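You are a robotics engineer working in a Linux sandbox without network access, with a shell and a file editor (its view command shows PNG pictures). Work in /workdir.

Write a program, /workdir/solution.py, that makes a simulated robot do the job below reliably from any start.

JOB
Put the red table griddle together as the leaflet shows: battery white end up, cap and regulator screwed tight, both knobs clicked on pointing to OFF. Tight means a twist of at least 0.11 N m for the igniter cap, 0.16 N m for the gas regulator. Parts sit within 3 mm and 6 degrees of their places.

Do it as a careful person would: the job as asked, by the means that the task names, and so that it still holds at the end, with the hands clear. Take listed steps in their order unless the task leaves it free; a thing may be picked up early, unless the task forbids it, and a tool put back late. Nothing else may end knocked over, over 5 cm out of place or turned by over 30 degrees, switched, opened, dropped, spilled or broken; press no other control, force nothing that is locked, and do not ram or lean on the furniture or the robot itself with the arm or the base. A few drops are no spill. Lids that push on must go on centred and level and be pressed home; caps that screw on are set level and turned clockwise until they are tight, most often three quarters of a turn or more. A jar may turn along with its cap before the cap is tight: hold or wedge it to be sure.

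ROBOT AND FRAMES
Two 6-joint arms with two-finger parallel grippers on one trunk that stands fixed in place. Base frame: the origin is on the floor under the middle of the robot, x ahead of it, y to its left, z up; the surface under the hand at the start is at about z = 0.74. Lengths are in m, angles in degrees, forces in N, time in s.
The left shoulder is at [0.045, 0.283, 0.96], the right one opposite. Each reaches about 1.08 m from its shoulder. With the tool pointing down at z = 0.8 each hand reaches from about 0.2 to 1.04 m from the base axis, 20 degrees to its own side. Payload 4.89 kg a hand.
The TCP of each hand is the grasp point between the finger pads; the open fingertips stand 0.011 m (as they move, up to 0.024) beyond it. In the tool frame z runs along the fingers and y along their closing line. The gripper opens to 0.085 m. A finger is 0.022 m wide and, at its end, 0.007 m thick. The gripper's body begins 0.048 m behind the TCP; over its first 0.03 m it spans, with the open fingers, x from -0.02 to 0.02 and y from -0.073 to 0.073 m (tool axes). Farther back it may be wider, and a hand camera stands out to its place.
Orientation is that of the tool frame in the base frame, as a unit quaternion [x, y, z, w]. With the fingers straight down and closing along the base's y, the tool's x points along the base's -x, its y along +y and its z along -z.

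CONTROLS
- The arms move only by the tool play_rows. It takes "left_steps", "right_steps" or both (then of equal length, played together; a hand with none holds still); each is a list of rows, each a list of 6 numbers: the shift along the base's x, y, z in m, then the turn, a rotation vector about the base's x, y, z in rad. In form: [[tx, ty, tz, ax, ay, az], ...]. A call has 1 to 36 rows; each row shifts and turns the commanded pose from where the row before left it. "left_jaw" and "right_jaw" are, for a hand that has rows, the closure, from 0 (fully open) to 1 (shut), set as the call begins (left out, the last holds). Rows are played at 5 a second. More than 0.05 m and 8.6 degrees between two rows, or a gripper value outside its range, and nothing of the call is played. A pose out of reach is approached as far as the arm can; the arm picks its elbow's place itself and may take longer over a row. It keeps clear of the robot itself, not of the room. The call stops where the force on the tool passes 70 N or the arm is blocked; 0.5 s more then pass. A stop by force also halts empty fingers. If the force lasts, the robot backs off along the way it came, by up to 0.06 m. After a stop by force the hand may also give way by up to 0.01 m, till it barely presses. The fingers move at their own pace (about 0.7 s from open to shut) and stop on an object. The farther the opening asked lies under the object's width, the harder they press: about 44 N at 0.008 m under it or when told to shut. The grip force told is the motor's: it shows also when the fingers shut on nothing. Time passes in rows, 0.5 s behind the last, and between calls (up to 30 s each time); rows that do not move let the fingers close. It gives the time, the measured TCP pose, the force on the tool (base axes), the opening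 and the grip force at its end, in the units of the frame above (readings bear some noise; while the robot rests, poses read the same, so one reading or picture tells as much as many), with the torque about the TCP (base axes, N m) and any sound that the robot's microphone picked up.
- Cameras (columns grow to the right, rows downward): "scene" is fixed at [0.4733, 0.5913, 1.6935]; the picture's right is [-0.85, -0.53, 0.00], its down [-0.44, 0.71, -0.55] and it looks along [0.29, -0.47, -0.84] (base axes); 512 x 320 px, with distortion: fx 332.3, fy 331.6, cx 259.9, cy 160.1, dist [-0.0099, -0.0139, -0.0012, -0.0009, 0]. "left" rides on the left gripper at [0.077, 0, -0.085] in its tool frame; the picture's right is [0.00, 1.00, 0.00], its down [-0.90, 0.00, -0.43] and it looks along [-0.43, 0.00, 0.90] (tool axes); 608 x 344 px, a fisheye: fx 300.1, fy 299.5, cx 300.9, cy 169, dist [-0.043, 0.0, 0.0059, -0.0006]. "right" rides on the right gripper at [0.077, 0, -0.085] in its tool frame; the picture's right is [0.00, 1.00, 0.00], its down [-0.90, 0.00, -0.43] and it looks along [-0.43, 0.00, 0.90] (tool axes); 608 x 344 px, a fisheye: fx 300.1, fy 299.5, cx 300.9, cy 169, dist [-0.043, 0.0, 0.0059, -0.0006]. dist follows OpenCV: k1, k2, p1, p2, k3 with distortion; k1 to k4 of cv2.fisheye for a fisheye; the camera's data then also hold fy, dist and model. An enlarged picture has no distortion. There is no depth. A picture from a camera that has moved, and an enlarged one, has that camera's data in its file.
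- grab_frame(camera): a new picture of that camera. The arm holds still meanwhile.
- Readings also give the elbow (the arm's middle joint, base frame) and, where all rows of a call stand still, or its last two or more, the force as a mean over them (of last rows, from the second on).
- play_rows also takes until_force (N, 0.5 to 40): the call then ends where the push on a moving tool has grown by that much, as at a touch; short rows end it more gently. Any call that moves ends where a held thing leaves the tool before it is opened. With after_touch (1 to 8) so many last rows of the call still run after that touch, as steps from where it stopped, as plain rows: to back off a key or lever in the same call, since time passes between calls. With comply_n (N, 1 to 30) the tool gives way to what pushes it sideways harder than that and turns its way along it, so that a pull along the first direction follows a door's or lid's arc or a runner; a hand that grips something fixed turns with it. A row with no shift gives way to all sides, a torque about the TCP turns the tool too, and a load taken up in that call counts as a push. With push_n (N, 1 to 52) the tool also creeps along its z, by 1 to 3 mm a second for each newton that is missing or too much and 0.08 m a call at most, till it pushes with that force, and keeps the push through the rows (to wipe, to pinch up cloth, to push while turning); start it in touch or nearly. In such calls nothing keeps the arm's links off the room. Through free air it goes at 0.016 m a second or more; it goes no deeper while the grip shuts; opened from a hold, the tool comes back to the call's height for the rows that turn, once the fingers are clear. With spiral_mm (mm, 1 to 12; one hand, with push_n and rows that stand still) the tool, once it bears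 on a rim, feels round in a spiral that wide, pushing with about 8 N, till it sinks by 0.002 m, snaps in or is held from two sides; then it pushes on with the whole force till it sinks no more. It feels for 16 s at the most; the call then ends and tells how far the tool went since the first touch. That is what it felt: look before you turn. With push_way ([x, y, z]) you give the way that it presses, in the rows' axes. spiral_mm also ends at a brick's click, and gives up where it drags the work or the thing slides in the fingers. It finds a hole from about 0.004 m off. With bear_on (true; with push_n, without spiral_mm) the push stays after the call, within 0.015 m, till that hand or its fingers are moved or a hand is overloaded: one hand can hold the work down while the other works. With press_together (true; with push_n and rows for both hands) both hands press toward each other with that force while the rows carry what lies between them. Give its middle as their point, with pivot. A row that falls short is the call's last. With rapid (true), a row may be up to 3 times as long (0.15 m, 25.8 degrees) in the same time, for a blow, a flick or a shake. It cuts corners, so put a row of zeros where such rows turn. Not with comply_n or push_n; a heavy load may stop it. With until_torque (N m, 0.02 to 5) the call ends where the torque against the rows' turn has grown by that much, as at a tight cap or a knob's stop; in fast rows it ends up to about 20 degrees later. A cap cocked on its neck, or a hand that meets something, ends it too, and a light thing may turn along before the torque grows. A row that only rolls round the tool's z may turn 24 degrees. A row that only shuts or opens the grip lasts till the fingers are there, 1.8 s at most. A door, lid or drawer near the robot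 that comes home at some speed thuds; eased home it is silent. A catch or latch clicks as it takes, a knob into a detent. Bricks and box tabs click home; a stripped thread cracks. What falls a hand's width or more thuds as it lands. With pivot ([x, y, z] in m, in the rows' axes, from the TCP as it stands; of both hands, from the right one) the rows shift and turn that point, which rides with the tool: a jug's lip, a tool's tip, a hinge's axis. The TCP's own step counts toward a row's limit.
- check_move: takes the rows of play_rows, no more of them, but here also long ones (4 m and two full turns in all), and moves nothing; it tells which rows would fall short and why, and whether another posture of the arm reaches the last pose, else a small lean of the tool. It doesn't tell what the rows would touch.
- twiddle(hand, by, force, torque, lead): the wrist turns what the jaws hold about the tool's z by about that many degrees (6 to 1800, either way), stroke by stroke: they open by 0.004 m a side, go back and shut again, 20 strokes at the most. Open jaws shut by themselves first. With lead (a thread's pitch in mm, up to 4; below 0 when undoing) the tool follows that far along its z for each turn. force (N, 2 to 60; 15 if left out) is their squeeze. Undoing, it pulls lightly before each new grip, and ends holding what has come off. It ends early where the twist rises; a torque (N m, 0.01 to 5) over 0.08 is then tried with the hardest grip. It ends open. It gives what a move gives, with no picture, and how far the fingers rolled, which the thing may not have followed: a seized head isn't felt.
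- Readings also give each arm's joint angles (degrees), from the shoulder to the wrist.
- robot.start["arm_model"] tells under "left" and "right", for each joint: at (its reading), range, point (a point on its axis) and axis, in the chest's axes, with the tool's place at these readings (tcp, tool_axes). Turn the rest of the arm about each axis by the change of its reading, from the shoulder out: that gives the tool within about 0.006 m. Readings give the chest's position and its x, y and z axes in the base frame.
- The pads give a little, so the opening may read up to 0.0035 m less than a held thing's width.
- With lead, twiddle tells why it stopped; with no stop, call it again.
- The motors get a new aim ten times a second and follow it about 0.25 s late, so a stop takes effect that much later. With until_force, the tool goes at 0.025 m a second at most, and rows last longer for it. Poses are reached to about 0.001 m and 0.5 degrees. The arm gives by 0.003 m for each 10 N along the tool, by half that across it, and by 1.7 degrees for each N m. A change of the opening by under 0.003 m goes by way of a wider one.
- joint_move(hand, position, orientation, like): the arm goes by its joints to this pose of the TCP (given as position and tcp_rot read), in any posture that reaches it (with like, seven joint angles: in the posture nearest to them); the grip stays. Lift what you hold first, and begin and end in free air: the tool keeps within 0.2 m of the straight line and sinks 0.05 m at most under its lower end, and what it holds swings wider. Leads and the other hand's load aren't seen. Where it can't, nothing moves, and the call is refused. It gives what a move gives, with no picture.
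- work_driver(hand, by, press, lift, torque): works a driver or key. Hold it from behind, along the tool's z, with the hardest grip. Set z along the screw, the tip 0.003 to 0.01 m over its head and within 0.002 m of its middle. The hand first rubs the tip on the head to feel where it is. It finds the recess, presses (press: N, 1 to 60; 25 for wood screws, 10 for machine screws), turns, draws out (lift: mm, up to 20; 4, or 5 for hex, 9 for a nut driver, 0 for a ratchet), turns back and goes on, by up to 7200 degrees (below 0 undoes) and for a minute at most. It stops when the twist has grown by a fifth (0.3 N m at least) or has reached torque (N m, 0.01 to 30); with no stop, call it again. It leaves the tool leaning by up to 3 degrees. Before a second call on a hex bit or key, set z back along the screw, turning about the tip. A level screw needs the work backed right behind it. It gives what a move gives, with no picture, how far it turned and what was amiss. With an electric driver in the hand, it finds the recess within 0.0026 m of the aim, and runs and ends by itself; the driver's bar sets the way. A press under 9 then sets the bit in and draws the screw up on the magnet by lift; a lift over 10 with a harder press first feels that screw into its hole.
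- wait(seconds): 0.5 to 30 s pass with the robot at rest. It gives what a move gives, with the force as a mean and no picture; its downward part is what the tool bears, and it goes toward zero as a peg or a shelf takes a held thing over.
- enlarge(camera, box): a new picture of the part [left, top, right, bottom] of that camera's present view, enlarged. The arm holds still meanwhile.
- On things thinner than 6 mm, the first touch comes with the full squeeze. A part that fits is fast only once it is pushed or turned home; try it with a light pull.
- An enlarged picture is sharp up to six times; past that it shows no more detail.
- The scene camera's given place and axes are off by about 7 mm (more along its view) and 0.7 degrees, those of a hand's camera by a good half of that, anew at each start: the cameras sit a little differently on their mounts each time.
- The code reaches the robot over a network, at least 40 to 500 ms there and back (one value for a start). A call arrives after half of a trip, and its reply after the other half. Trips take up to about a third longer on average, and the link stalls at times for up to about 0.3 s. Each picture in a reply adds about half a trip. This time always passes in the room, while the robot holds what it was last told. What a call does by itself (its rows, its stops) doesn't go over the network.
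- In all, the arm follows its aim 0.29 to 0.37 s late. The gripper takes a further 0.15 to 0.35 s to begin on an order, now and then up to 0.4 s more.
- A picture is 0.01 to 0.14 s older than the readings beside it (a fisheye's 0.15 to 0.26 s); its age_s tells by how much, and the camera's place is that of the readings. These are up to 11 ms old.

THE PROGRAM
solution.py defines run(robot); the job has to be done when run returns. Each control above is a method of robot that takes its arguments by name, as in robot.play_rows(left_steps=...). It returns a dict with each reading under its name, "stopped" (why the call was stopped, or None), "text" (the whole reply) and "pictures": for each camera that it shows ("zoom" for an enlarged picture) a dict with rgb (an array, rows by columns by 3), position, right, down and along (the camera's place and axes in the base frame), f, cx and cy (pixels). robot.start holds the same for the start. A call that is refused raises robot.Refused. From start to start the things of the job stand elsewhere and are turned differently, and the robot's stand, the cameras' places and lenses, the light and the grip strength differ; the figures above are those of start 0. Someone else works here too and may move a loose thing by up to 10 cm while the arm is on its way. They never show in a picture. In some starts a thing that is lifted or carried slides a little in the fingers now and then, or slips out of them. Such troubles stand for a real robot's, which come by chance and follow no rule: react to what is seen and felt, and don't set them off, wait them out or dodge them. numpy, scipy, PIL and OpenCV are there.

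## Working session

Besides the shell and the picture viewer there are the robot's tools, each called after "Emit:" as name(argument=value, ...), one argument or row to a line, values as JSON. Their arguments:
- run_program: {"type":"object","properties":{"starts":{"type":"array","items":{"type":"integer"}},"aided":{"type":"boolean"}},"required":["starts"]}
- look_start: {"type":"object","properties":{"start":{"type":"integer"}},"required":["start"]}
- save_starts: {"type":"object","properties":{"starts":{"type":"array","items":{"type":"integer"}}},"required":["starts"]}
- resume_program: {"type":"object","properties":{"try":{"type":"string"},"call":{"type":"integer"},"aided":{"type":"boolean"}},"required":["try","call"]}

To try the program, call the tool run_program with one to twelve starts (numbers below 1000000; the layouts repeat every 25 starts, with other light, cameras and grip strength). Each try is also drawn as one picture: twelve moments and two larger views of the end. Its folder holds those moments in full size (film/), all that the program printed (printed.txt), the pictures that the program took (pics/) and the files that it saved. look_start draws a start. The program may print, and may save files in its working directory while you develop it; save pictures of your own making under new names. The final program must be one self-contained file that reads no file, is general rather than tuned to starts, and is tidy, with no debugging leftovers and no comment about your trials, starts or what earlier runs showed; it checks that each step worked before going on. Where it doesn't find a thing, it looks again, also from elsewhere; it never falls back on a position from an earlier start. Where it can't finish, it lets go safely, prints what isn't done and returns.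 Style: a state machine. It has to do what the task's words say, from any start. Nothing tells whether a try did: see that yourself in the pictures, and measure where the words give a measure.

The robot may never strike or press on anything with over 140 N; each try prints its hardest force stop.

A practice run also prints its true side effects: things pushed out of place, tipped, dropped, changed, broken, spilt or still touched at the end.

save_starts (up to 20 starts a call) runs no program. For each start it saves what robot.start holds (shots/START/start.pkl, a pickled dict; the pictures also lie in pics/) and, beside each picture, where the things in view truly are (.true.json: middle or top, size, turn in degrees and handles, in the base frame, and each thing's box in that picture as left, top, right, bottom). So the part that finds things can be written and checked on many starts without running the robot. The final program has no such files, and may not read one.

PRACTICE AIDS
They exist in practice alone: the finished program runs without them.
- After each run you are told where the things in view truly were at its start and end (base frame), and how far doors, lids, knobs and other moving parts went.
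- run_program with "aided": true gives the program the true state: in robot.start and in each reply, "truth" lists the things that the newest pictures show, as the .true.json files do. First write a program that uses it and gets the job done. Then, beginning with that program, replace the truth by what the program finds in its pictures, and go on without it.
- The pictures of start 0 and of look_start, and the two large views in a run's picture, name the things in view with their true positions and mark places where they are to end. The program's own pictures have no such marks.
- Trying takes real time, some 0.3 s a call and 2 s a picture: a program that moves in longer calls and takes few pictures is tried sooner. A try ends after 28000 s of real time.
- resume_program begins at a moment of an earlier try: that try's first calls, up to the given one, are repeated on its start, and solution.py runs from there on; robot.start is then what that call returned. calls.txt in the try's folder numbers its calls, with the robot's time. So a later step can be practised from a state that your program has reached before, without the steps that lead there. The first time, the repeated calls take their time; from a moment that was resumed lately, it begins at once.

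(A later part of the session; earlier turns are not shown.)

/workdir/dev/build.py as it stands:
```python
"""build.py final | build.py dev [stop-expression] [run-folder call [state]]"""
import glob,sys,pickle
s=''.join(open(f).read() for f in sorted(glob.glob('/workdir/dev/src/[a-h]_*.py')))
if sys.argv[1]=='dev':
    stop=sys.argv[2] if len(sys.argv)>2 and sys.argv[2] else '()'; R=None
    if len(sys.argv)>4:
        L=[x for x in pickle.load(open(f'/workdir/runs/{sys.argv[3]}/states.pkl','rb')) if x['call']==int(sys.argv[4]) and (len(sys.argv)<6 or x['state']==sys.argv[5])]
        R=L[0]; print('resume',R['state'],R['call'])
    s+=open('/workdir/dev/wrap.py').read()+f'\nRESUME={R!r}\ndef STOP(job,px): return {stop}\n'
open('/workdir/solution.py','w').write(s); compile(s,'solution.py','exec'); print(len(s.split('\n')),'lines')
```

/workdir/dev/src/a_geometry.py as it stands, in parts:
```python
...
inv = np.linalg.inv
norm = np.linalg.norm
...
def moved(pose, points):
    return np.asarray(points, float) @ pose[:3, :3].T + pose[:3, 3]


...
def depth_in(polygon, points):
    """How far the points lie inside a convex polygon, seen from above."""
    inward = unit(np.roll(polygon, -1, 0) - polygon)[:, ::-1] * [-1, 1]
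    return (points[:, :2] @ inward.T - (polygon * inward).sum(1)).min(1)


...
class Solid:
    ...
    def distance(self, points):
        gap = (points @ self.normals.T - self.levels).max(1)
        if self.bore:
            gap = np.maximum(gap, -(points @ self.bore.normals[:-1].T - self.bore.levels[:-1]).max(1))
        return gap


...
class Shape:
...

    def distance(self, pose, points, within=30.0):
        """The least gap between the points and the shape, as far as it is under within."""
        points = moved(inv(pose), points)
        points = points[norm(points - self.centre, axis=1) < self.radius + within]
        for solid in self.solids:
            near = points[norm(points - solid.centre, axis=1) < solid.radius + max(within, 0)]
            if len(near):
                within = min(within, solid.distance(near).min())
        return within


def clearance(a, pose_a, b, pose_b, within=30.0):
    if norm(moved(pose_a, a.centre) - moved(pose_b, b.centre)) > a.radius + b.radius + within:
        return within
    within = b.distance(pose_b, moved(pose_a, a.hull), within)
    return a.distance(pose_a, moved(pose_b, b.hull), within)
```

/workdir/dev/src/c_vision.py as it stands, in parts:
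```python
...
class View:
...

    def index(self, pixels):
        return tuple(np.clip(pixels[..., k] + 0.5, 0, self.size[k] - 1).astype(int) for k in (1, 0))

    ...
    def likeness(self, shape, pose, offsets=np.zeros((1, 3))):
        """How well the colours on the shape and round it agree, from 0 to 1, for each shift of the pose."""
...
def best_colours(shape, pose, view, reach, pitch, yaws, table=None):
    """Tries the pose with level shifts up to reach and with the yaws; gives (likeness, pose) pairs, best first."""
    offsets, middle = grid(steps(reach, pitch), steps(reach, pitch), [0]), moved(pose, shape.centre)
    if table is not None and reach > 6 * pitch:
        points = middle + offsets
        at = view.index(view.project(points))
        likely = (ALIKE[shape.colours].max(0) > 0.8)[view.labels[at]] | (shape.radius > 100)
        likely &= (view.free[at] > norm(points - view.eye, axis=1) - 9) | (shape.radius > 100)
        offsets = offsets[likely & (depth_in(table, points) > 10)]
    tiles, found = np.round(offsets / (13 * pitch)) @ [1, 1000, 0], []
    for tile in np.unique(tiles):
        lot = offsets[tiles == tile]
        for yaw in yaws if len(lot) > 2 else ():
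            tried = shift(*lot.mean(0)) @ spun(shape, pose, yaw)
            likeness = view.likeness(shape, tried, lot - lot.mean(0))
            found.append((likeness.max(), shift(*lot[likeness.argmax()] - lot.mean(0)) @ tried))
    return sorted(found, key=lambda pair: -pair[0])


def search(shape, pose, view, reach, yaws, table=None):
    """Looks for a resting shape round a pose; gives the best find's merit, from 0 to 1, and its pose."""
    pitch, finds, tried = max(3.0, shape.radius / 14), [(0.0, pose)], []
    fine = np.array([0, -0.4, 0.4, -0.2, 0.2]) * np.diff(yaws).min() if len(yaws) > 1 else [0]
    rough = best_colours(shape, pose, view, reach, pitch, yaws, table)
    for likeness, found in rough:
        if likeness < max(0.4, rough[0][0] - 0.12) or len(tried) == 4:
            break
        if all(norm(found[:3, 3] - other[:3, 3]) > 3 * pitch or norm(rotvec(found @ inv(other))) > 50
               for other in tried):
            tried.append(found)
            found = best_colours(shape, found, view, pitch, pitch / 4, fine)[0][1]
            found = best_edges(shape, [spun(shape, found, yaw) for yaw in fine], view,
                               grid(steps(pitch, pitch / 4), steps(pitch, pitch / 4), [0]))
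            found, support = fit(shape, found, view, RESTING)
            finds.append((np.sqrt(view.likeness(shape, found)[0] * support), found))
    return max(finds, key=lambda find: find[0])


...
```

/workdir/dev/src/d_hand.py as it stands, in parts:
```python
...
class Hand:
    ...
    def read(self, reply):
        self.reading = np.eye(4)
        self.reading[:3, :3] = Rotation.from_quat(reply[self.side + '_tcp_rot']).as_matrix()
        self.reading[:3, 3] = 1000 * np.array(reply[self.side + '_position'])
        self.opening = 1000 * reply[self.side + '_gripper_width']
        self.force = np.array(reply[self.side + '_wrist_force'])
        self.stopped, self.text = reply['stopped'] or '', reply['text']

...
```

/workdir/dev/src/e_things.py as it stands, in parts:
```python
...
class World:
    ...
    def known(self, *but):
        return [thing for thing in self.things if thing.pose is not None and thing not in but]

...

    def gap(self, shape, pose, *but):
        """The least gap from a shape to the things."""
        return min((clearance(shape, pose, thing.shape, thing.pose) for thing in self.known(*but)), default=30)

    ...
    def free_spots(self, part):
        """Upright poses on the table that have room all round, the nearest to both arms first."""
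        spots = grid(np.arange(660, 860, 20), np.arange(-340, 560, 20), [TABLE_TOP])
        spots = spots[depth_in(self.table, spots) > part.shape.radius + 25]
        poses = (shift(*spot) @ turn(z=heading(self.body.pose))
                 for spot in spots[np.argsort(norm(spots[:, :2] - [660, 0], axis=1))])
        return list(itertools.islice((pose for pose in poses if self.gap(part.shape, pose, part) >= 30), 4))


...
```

```bash
cd /workdir/runs; for s in 0 3; do cut -c1-200 014_start$s/log.txt; done
```

```text
CALIBRATE #0 None 
   #1 t=2 l play n=1 {'left_jaw': 0.4} p=[ 508.7  235.4 1052. ] F=[-0.1, -0.2, -0.3] w=51.2 g=0.0 
      fit group sup=0.97 d=[ 2.6  2.9 -1.9 -0.3  0.1 -0.2] at [ 506.4  237.4 1054.     0.3 -179.9   -0.4]
   #3 t=5 r play n=1 {'right_jaw': 0.4} p=[ 696.8 -346.  1013.7] F=[0.4, 0.1, 0.0] w=51.2 g=0.0 
      fit group sup=1.00 d=[-2.   3.5 -0.2  0.2 -0.1 -0. ] at [ 700.2 -341.5 1013.6    0.1  179.8   -0.6]
SURVEY #4 None 
   #5 t=9 r play n=4 {'right_jaw': 0.0} p=[ 839.  -238.3 1012.4] F=[0.0, 0.1, 0.4] w=85.3 g=0.2 
   #6 look r
   #7 t=13 r play n=4 {'right_jaw': 0.0} p=[ 700.  -222.9 1008.9] F=[-0.3, -0.6, 0.3] w=85.3 g=0.0 
   #8 look r
   #9 t=16 r play n=5  p=[ 617.7 -402.1 1041. ] F=[-0.2, 0.8, 0.3] w=85.3 g=0.1 
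   #10 t=19 l play n=9 {'left_jaw': 0.0} p=[ 842.4  399.1 1009.9] F=[0.8, -0.7, 0.0] w=85.3 g=0.1 
   #11 look l
   #12 t=22 l play n=4 {'left_jaw': 0.0} p=[ 697.9  420.4 1010.7] F=[0.8, 0.3, 0.4] w=85.3 g=0.1 
   #13 look l
   #14 t=25 l play n=8 {'left_jaw': 0.0} p=[ 718.2  103.4 1010. ] F=[-0.7, 1.0, 0.5] w=85.3 g=0.1 
   #15 look l
      search body reach=353 merit=0.85 at [852.1  75.7 740.5  -0.    0.    3.1]  2.8s
      search cooking plate reach=353 merit=0.77 at [725.9 441.6 740.2  -0.   -0.   -3.3]  2.9s
      search group reach=353 merit=0.90 at [927.7 363.2 740.2   0.    0.   -3.4]  5.2s
      search group reach=356 merit=0.94 at [ 900.1 -191.2  740.2    0.    -0.    -4.4]  3.7s
      search igniter cap reach=356 merit=0.96 at [ 940.9 -246.   740.2    0.     0.     0. ]  0.2s
      search burner tube reach=356 merit=0.91 at [ 775.1 -183.8  740.2   -0.     0.    -2.3]  5.2s
      search burner tube reach=356 merit=0.93 at [ 775.2 -183.9  740.2   -0.     0.    -2.3]  4.7s
      search knob reach=356 merit=0.85 at [ 732.2 -343.9  740.2    0.    -0.     5.8]  1.9s
      search knob reach=356 merit=0.82 at [ 787.8 -247.2  740.2   -0.    -0.     2.1]  1.6s
      search gas regulator reach=356 merit=0.84 at [ 938.2 -322.2  740.2   -0.     0.    -0. ]  0.5s
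      search drip cup reach=356 merit=0.88 at [1000.3 -212.9  740.2    0.    -0.     1. ]  4.9s
CHOOSE #15 None 
APPROACH #15 body slide body
   #16 t=59 l play n=12 {'left_jaw': 0.29} p=[764.4  69.8 882.8] F=[-0.2, -0.9, -0.1] w=60.5 g=0.0 
   #17 look l
      search body reach=61 merit=0.87 at [851.8  75.8 740.2   0.   -0.    3.1] [-0.2  0.1 -0.2  0.  -0.   0. ] 0.5s
APPROACH #17 body slide body
CALIBRATE #0 None 
   #1 t=1 l play n=1 {'left_jaw': 0.4} p=[ 622.6  186.  1064.7] F=[-0.2, -0.3, -0.8] w=51.4 g=0.1 
      fit group sup=0.98 d=[-0.7 -0.7  6.2  0.   0.3  0. ] at [ 622.8  186.1 1058.4   -0.1 -179.7   -0.1]
   #3 t=4 r play n=1 {'right_jaw': 0.4} p=[ 629.3 -228.7 1079.2] F=[-0.3, -0.6, 0.7] w=51.2 g=0.1 
      fit group sup=0.99 d=[-2.  -0.3  3.1  0.1  0.2  0.4] at [ 631.  -230.  1075.5   -0.7 -179.8    0.1]
SURVEY #4 None 
   #5 t=8 r play n=5 {'right_jaw': 0.0} p=[ 840.4 -242.5 1011.2] F=[-0.3, 0.3, -1.1] w=84.9 g=0.0 
   #6 look r
   #7 t=11 r play n=4 {'right_jaw': 0.0} p=[ 700.3 -216.2 1011.2] F=[-0.2, 0.1, -0.1] w=84.9 g=0.2 
   #8 look r
   #9 t=14 r play n=5  p=[ 621.2 -399.2 1041.5] F=[0.6, 0.1, 0.0] w=84.9 g=0.0 
   #10 t=16 l play n=7 {'left_jaw': 0.0} p=[ 839.9  399.7 1011.8] F=[-0.4, 0.2, 1.0] w=85.3 g=0.1 
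   #11 look l
   #12 t=19 l play n=4 {'left_jaw': 0.0} p=[ 700.1  421.2 1008.1] F=[0.3, 1.2, 1.2] w=85.3 g=0.1 
   #13 look l
   #14 t=23 l play n=8 {'left_jaw': 0.0} p=[ 721.    97.8 1009.9] F=[0.6, 0.3, 0.6] w=85.3 g=0.0 
   #15 look l
      search body reach=361 merit=0.88 at [870.6 102.  740.3  -0.   -0.    2.8]  2.9s
      search cooking plate reach=361 merit=0.63 at [728.4 429.2 740.2  -0.   -0.   -8.7]  3.2s
      search cooking plate reach=359 merit=0.93 at [724.1 430.4 739.9  -0.   -0.   -6.4]  3.0s
      search group reach=359 merit=0.94 at [979.1 424.6 740.3  -0.    0.   -5.3]  5.2s
      search group reach=358 merit=0.94 at [ 899.9 -154.5  740.2   -0.    -0.    23.6]  3.7s
      search igniter cap reach=358 merit=0.97 at [ 756.7 -267.9  740.2   -0.     0.     0. ]  0.1s
      search burner tube reach=358 merit=0.85 at [ 718.7 -152.8  740.2   -0.     0.    -2.7]  4.8s
      search burner tube reach=358 merit=0.82 at [726.5 -89.6 740.2  -0.    0.    2.6]  5.3s
      search knob reach=358 merit=0.85 at [ 773.3 -352.   740.2    0.    -0.   -22.2]  1.6s
      search knob reach=358 merit=0.74 at [ 692.2 -214.3  740.2   -0.    -0.    34.1]  1.3s
      search knob reach=358 merit=0.80 at [ 691.3 -214.1  740.2   -0.    -0.    30.2]  1.5s
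      search gas regulator reach=358 merit=0.89 at [ 865.8 -346.3  740.2   -0.    -0.     0. ]  0.5s
      search drip cup reach=358 merit=0.74 at [1024.  -164.1  740.2   -0.     0.   -10.4]  4.1s
      search drip cup reach=358 merit=0.74 at [1021.7 -167.1  740.2   -0.    -0.   -10.5]  3.8s
      search drip cup reach=362 merit=0.54 at [1097.9  268.2  740.2   -0.     0.   -79.4]  6.1s
      search drip cup reach=359 merit=0.53 at [801.6 532.4 740.2  -0.   -0.   -7.2]  6.0s
      search drip cup reach=361 merit=0.54 at [1101.1  271.   740.2    0.     0.   -76.4]  8.5s
CHOOSE #15 None 
APPROACH #15 body slide body
   #16 t=58 l play n=12 {'left_jaw': 0.29} p=[782.4  96.6 883.7] F=[-0.3, 1.0, 0.5] w=60.6 g=0.0 
   #17 look l
      search body reach=61 merit=0.88 at [869.9 102.  740.5  -0.   -0.    2.8] [-0.7 -0.   0.2 -0.   0.   0. ] 0.5s
APPROACH #17 body slide body
```

```bash
cd /workdir/dev; ls ../runs/014_start3; python vl.py 014_start3 $(ls ../runs/014_start3/look* | sed 's/.*look\([0-9]*\).pkl/\1/')
```

```text
calls.txt
film
film.png
log.txt
look006.pkl
look008.pkl
look011.pkl
look013.pkl
look015.pkl
look017.pkl
pics
printed.txt
solution.py
states.pkl
```

View /workdir/pics/v.png

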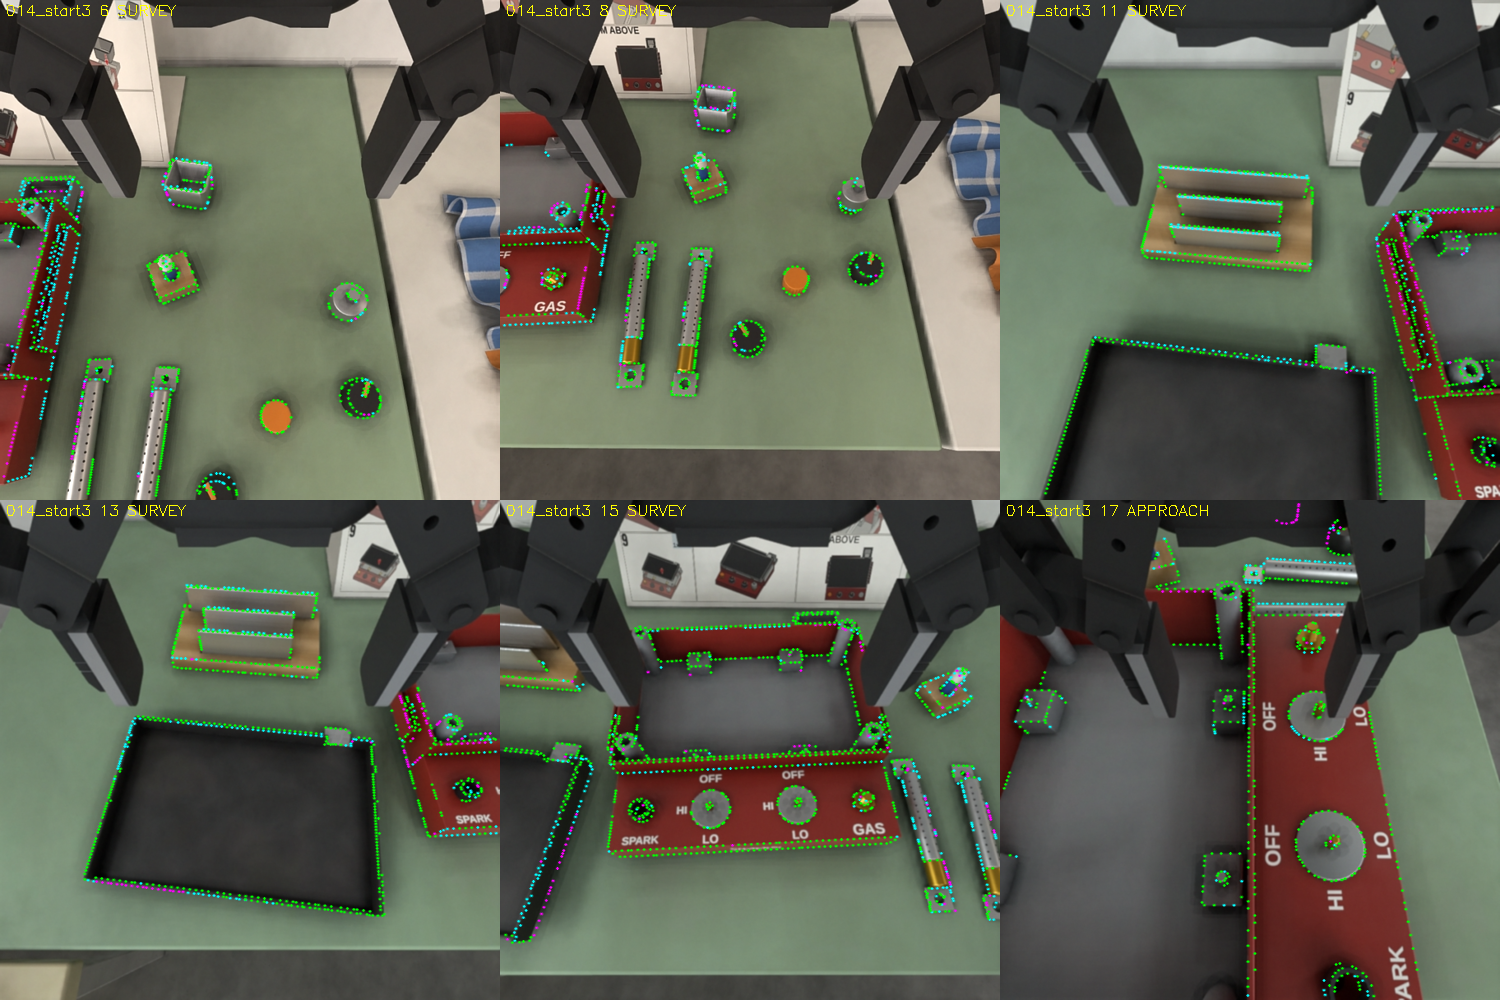

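```bash
cd /workdir/dev; python - <<'E'
p='src/a_geometry.py'; s=open(p).read()
old=s[s.index("    def distance(self, pose, points, within=30.0):"):]
new='''    def distance(self, pose, points, within=30.0):
        """The gap between each point and the shape, as far as it is under within."""
        points, gaps = moved(inv(pose), points), np.full(len(points), float(within))
        close = np.flatnonzero(norm(points - self.centre, axis=1) < self.radius + within)
        for solid in self.solids:
            near = close[norm(points[close] - solid.centre, axis=1) < solid.radius + within]
            if len(near):
                gaps[near] = np.minimum(gaps[near], solid.distance(points[near]))
        return gaps


def clearance(a, pose_a, b, pose_b, within=30.0):
    if norm(moved(pose_a, a.centre) - moved(pose_b, b.centre)) > a.radius + b.radius + within:
        return within
    return min(b.distance(pose_b, moved(pose_a, a.hull), within).min(),
               a.distance(pose_a, moved(pose_b, b.hull), within).min())
'''
s=s.replace(old,new); open(p,'w').write(s)
p='src/c_vision.py'; s=open(p).read()
s=s.replace("""    def index(self, pixels):""","""    def vacant(self, points):
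        \"\"\"Which of the points lie outside all known shapes.\"\"\"
        return np.all([shape.distance(pose, points, 5) > 2 for shape, pose, _ in self.hiders], 0)

    def index(self, pixels):""")
s=s.replace("""        offsets = offsets[likely & (depth_in(table, points) > 10)]
""","""        likely &= depth_in(table, points) > 10
        offsets = offsets[likely][view.vacant(points[likely])]
""")
s=s.replace("""            finds.append((np.sqrt(view.likeness(shape, found)[0] * support), found))""","""            if view.vacant(moved(found, [shape.centre]))[0]:
                finds.append((np.sqrt(view.likeness(shape, found)[0] * support), found))""")
open(p,'w').write(s)
p='src/e_things.py'; s=open(p).read()
s=s.replace("clearance(shape, pose, thing.shape, thing.pose) for thing in self.known(*but)), default=30)","clearance(shape, pose, thing.shape, thing.pose, within) for thing in self.known(*but)), default=within)")
s=s.replace("def gap(self, shape, pose, *but):","def gap(self, shape, pose, *but, within=8.0):")
s=s.replace("self.gap(part.shape, pose, part) >= 30","self.gap(part.shape, pose, part, within=30) >= 30")
open(p,'w').write(s)
E
python build.py dev "('RECOVER',)"
```

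```text
1387 lines
```

Emit:
run_program(
  starts=[0,1,2,3],
  aided=true,
)

```text
start 0: the program ran to its end; ended at 699 s after 215 calls; force stops 0; side effects: tg back is still touched; picture: runs/015_start0/film.png
truly, at the start (base frame, m): table griddle body middle [0.84, 0.076, 0.781], turned -87.0 degrees; burner tube middle [0.78, -0.115, 0.749], turned -90.0 degrees; burner tube middle [0.774, -0.185, 0.749], turned -92.0 degrees; igniter battery middle [0.899, -0.192, 0.771], turned -94.0 degrees; short wind guard middle [0.886, 0.366, 0.772], turned -93.0 degrees; short wind guard middle [0.926, 0.364, 0.772], turned -93.0 degrees; long wind guard middle [0.966, 0.361, 0.772], turned -93.0 degrees; drip cup middle [1.0, -0.214, 0.76], turned -90.0 degrees; small cooking plate middle [0.736, 0.441, 0.759], turned -93.0 degrees; control knob middle [0.787, -0.248, 0.75], turned -86.0 degrees; control knob middle [0.731, -0.345, 0.75], turned -88.0 degrees; igniter cap middle [0.94, -0.247, 0.75], turned -98.0 degrees; gas regulator middle [0.937, -0.323, 0.765], turned -85.0 degrees; battery holder middle [0.899, -0.192, 0.75], turned -94.0 degrees; orange napkin middle [0.725, -0.641, 0.746]
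truly, at the end (base frame, m): table griddle body middle [0.809, 0.076, 0.781], turned -87.0 degrees; burner tube middle [0.824, 0.016, 0.783], turned -87.0 degrees; burner tube middle [0.816, 0.136, 0.783], turned -87.0 degrees; igniter battery middle [0.681, 0.178, 0.781], turned -77.0 degrees; short wind guard middle [0.868, 0.368, 0.772], turned -93.0 degrees; short wind guard middle [0.909, 0.365, 0.772], turned -93.0 degrees; long wind guard middle [0.915, 0.106, 0.833], turned -87.0 degrees; drip cup middle [1.0, -0.214, 0.76], turned -90.0 degrees; small cooking plate middle [0.736, 0.441, 0.759], turned -93.0 degrees; control knob middle [0.69, 0.026, 0.798], turned -83.0 degrees; control knob middle [0.685, 0.112, 0.798], turned -88.0 degrees; igniter cap middle [0.681, 0.178, 0.798], turned -114.0 degrees; gas regulator middle [0.694, -0.041, 0.815], turned -81.0 degrees; leaflet middle [1.163, 0.183, 0.873], turned -88.0 degrees; guard block middle [0.908, 0.365, 0.75], turned -93.0 degrees; battery holder middle [0.899, -0.192, 0.75], turned -94.0 degrees
SEAT: the long guard does not go onto its seat
STOP at RECOVER 215
Not done: long guard, short guard, short guard, drip cup, cooking plate
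clock 698.8 calls 215 cpu 72

start 1: the program ran to its end; ended at 133 s after 57 calls; force stops 0; side effects: none; picture: runs/015_start1/film.png
truly, at the start (base frame, m): table griddle body middle [0.856, 0.089, 0.781], turned -92.0 degrees; burner tube middle [0.738, -0.109, 0.749], turned -94.0 degrees; burner tube middle [0.695, -0.167, 0.749], turned -89.0 degrees; igniter battery middle [0.89, -0.148, 0.771], turned -122.0 degrees; short wind guard middle [0.92, 0.394, 0.772], turned -81.0 degrees; short wind guard middle [0.959, 0.401, 0.772], turned -81.0 degrees; long wind guard middle [0.999, 0.407, 0.772], turned -81.0 degrees; drip cup middle [0.909, -0.303, 0.76], turned -84.0 degrees; small cooking plate middle [0.752, 0.426, 0.759], turned -89.0 degrees; control knob middle [0.747, -0.235, 0.75], turned -56.0 degrees; control knob middle [0.715, -0.314, 0.75], turned -154.0 degrees; igniter cap middle [0.864, -0.237, 0.75], turned -62.0 degrees; gas regulator middle [0.843, -0.34, 0.765], turned -73.0 degrees; battery holder middle [0.89, -0.148, 0.75], turned -122.0 degrees
truly, at the end (base frame, m): table griddle body middle [0.803, 0.09, 0.781], turned -92.0 degrees; burner tube middle [0.738, -0.109, 0.749], turned -94.0 degrees; burner tube middle [0.817, 0.15, 0.783], turned -92.0 degrees; igniter battery middle [0.89, -0.148, 0.771], turned -122.0 degrees; short wind guard middle [0.92, 0.394, 0.772], turned -81.0 degrees; short wind guard middle [0.959, 0.401, 0.772], turned -81.0 degrees; long wind guard middle [0.999, 0.407, 0.772], turned -81.0 degrees; drip cup middle [0.909, -0.303, 0.76], turned -84.0 degrees; small cooking plate middle [0.752, 0.426, 0.759], turned -89.0 degrees; control knob middle [0.747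, -0.235, 0.75], turned -56.0 degrees; control knob middle [0.715, -0.314, 0.75], turned -154.0 degrees; igniter cap middle [0.864, -0.237, 0.75], turned -62.0 degrees; gas regulator middle [0.843, -0.34, 0.765], turned -73.0 degrees; battery holder middle [0.89, -0.148, 0.75], turned -122.0 degrees; orange napkin middle [0.725, -0.641, 0.746]; guard block middle [0.959, 0.401, 0.75], turned -81.0 degrees
APPROACH: no way to take the burner tube
STOP at RECOVER 57
Not done: burner tube, battery, igniter cap, gas regulator, knob, knob, long guard, short guard, short guard, drip cup, cooking plate
clock 132.3 calls 57 cpu 62

start 2: the program ran to its end; ended at 122 s after 51 calls; force stops 0; side effects: none; picture: runs/015_start2/film.png
truly, at the start (base frame, m): table griddle body middle [0.875, 0.084, 0.781], turned -88.0 degrees; burner tube middle [0.774, -0.122, 0.749], turned -94.0 degrees; burner tube middle [0.69, -0.175, 0.749], turned -90.0 degrees; igniter battery middle [0.929, -0.148, 0.771], turned -93.0 degrees; short wind guard middle [0.93, 0.368, 0.772], turned -80.0 degrees; short wind guard middle [0.969, 0.375, 0.772], turned -80.0 degrees; long wind guard middle [1.009, 0.382, 0.772], turned -80.0 degrees; drip cup middle [1.016, -0.238, 0.76], turned -59.0 degrees; small cooking plate middle [0.743, 0.463, 0.759], turned -92.0 degrees; control knob middle [0.751, -0.231, 0.75], turned -48.0 degrees; control knob middle [0.676, -0.289, 0.75], turned -137.0 degrees; igniter cap middle [0.91, -0.229, 0.75], turned -88.0 degrees; gas regulator middle [0.847, -0.36, 0.765], turned -89.0 degrees; guard block middle [0.969, 0.375, 0.75], turned -80.0 degrees
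truly, at the end (base frame, m): table griddle body middle [0.806, 0.082, 0.781], turned -88.0 degrees; burner tube middle [0.816, 0.143, 0.783], turned -89.0 degrees; burner tube middle [0.738, -0.073, 0.749], turned 89.0 degrees; igniter battery middle [0.929, -0.148, 0.771], turned -93.0 degrees; short wind guard middle [0.93, 0.368, 0.772], turned -80.0 degrees; short wind guard middle [0.969, 0.375, 0.772], turned -80.0 degrees; long wind guard middle [1.009, 0.382, 0.772], turned -80.0 degrees; drip cup middle [1.016, -0.238, 0.76], turned -59.0 degrees; small cooking plate middle [0.743, 0.463, 0.759], turned -92.0 degrees; control knob middle [0.751, -0.231, 0.75], turned -48.0 degrees; control knob middle [0.676, -0.289, 0.75], turned -137.0 degrees; igniter cap middle [0.91, -0.229, 0.75], turned -88.0 degrees; gas regulator middle [0.847, -0.36, 0.765], turned -89.0 degrees; battery holder middle [0.929, -0.148, 0.75], turned -93.0 degrees; leaflet middle [1.161, 0.077, 0.873], turned -89.0 degrees
CARRY: the right hand was stopped: stopped in row 14 (right hand): the held thing left the tool; the commanded pose is now the measured one
STOP at RECOVER 51
Not done: burner tube, battery, igniter cap, gas regulator, knob, knob, long guard, short guard, short guard, drip cup, cooking plate
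clock 121.8 calls 51 cpu 66

start 3: the program ran to its end; ended at 126 s after 49 calls; force stops 0; side effects: tg burner0 is still touched; picture: runs/015_start3/film.png
truly, at the start (base frame, m): table griddle body middle [0.859, 0.101, 0.781], turned -87.0 degrees; burner tube middle [0.727, -0.089, 0.749], turned -87.0 degrees; burner tube middle [0.72, -0.152, 0.749], turned -93.0 degrees; igniter battery middle [0.901, -0.153, 0.771], turned -66.0 degrees; short wind guard middle [0.938, 0.428, 0.772], turned -96.0 degrees; short wind guard middle [0.978, 0.424, 0.772], turned -96.0 degrees; long wind guard middle [1.018, 0.42, 0.772], turned -96.0 degrees; drip cup middle [1.023, -0.165, 0.76], turned -100.0 degrees; small cooking plate middle [0.735, 0.428, 0.759], turned -97.0 degrees; control knob middle [0.693, -0.213, 0.75], turned -56.0 degrees; control knob middle [0.774, -0.351, 0.75], turned -113.0 degrees; igniter cap middle [0.758, -0.267, 0.75], turned -115.0 degrees; gas regulator middle [0.867, -0.345, 0.765], turned -95.0 degrees; battery holder middle [0.901, -0.153, 0.75], turned -66.0 degrees
truly, at the end (base frame, m): table griddle body middle [0.799, 0.098, 0.781], turned -87.0 degrees; burner tube middle [0.674, -0.07, 0.749], turned -87.0 degrees; burner tube middle [0.808, 0.158, 0.783], turned -87.0 degrees; igniter battery middle [0.901, -0.153, 0.771], turned -66.0 degrees; short wind guard middle [0.938, 0.428, 0.772], turned -96.0 degrees; short wind guard middle [0.978, 0.424, 0.772], turned -96.0 degrees; long wind guard middle [1.018, 0.42, 0.772], turned -96.0 degrees; drip cup middle [1.023, -0.165, 0.76], turned -100.0 degrees; small cooking plate middle [0.735, 0.428, 0.759], turned -97.0 degrees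; control knob middle [0.693, -0.213, 0.75], turned -56.0 degrees; control knob middle [0.774, -0.351, 0.75], turned -113.0 degrees; igniter cap middle [0.758, -0.267, 0.75], turned -115.0 degrees; gas regulator middle [0.867, -0.345, 0.765], turned -95.0 degrees; battery holder middle [0.901, -0.153, 0.75], turned -66.0 degrees
GRASP: the fingers met something at the burner tube
STOP at RECOVER 49
Not done: burner tube, battery, igniter cap, gas regulator, knob, knob, long guard, short guard, short guard, drip cup, cooking plate
clock 125.4 calls 49 cpu 91
```

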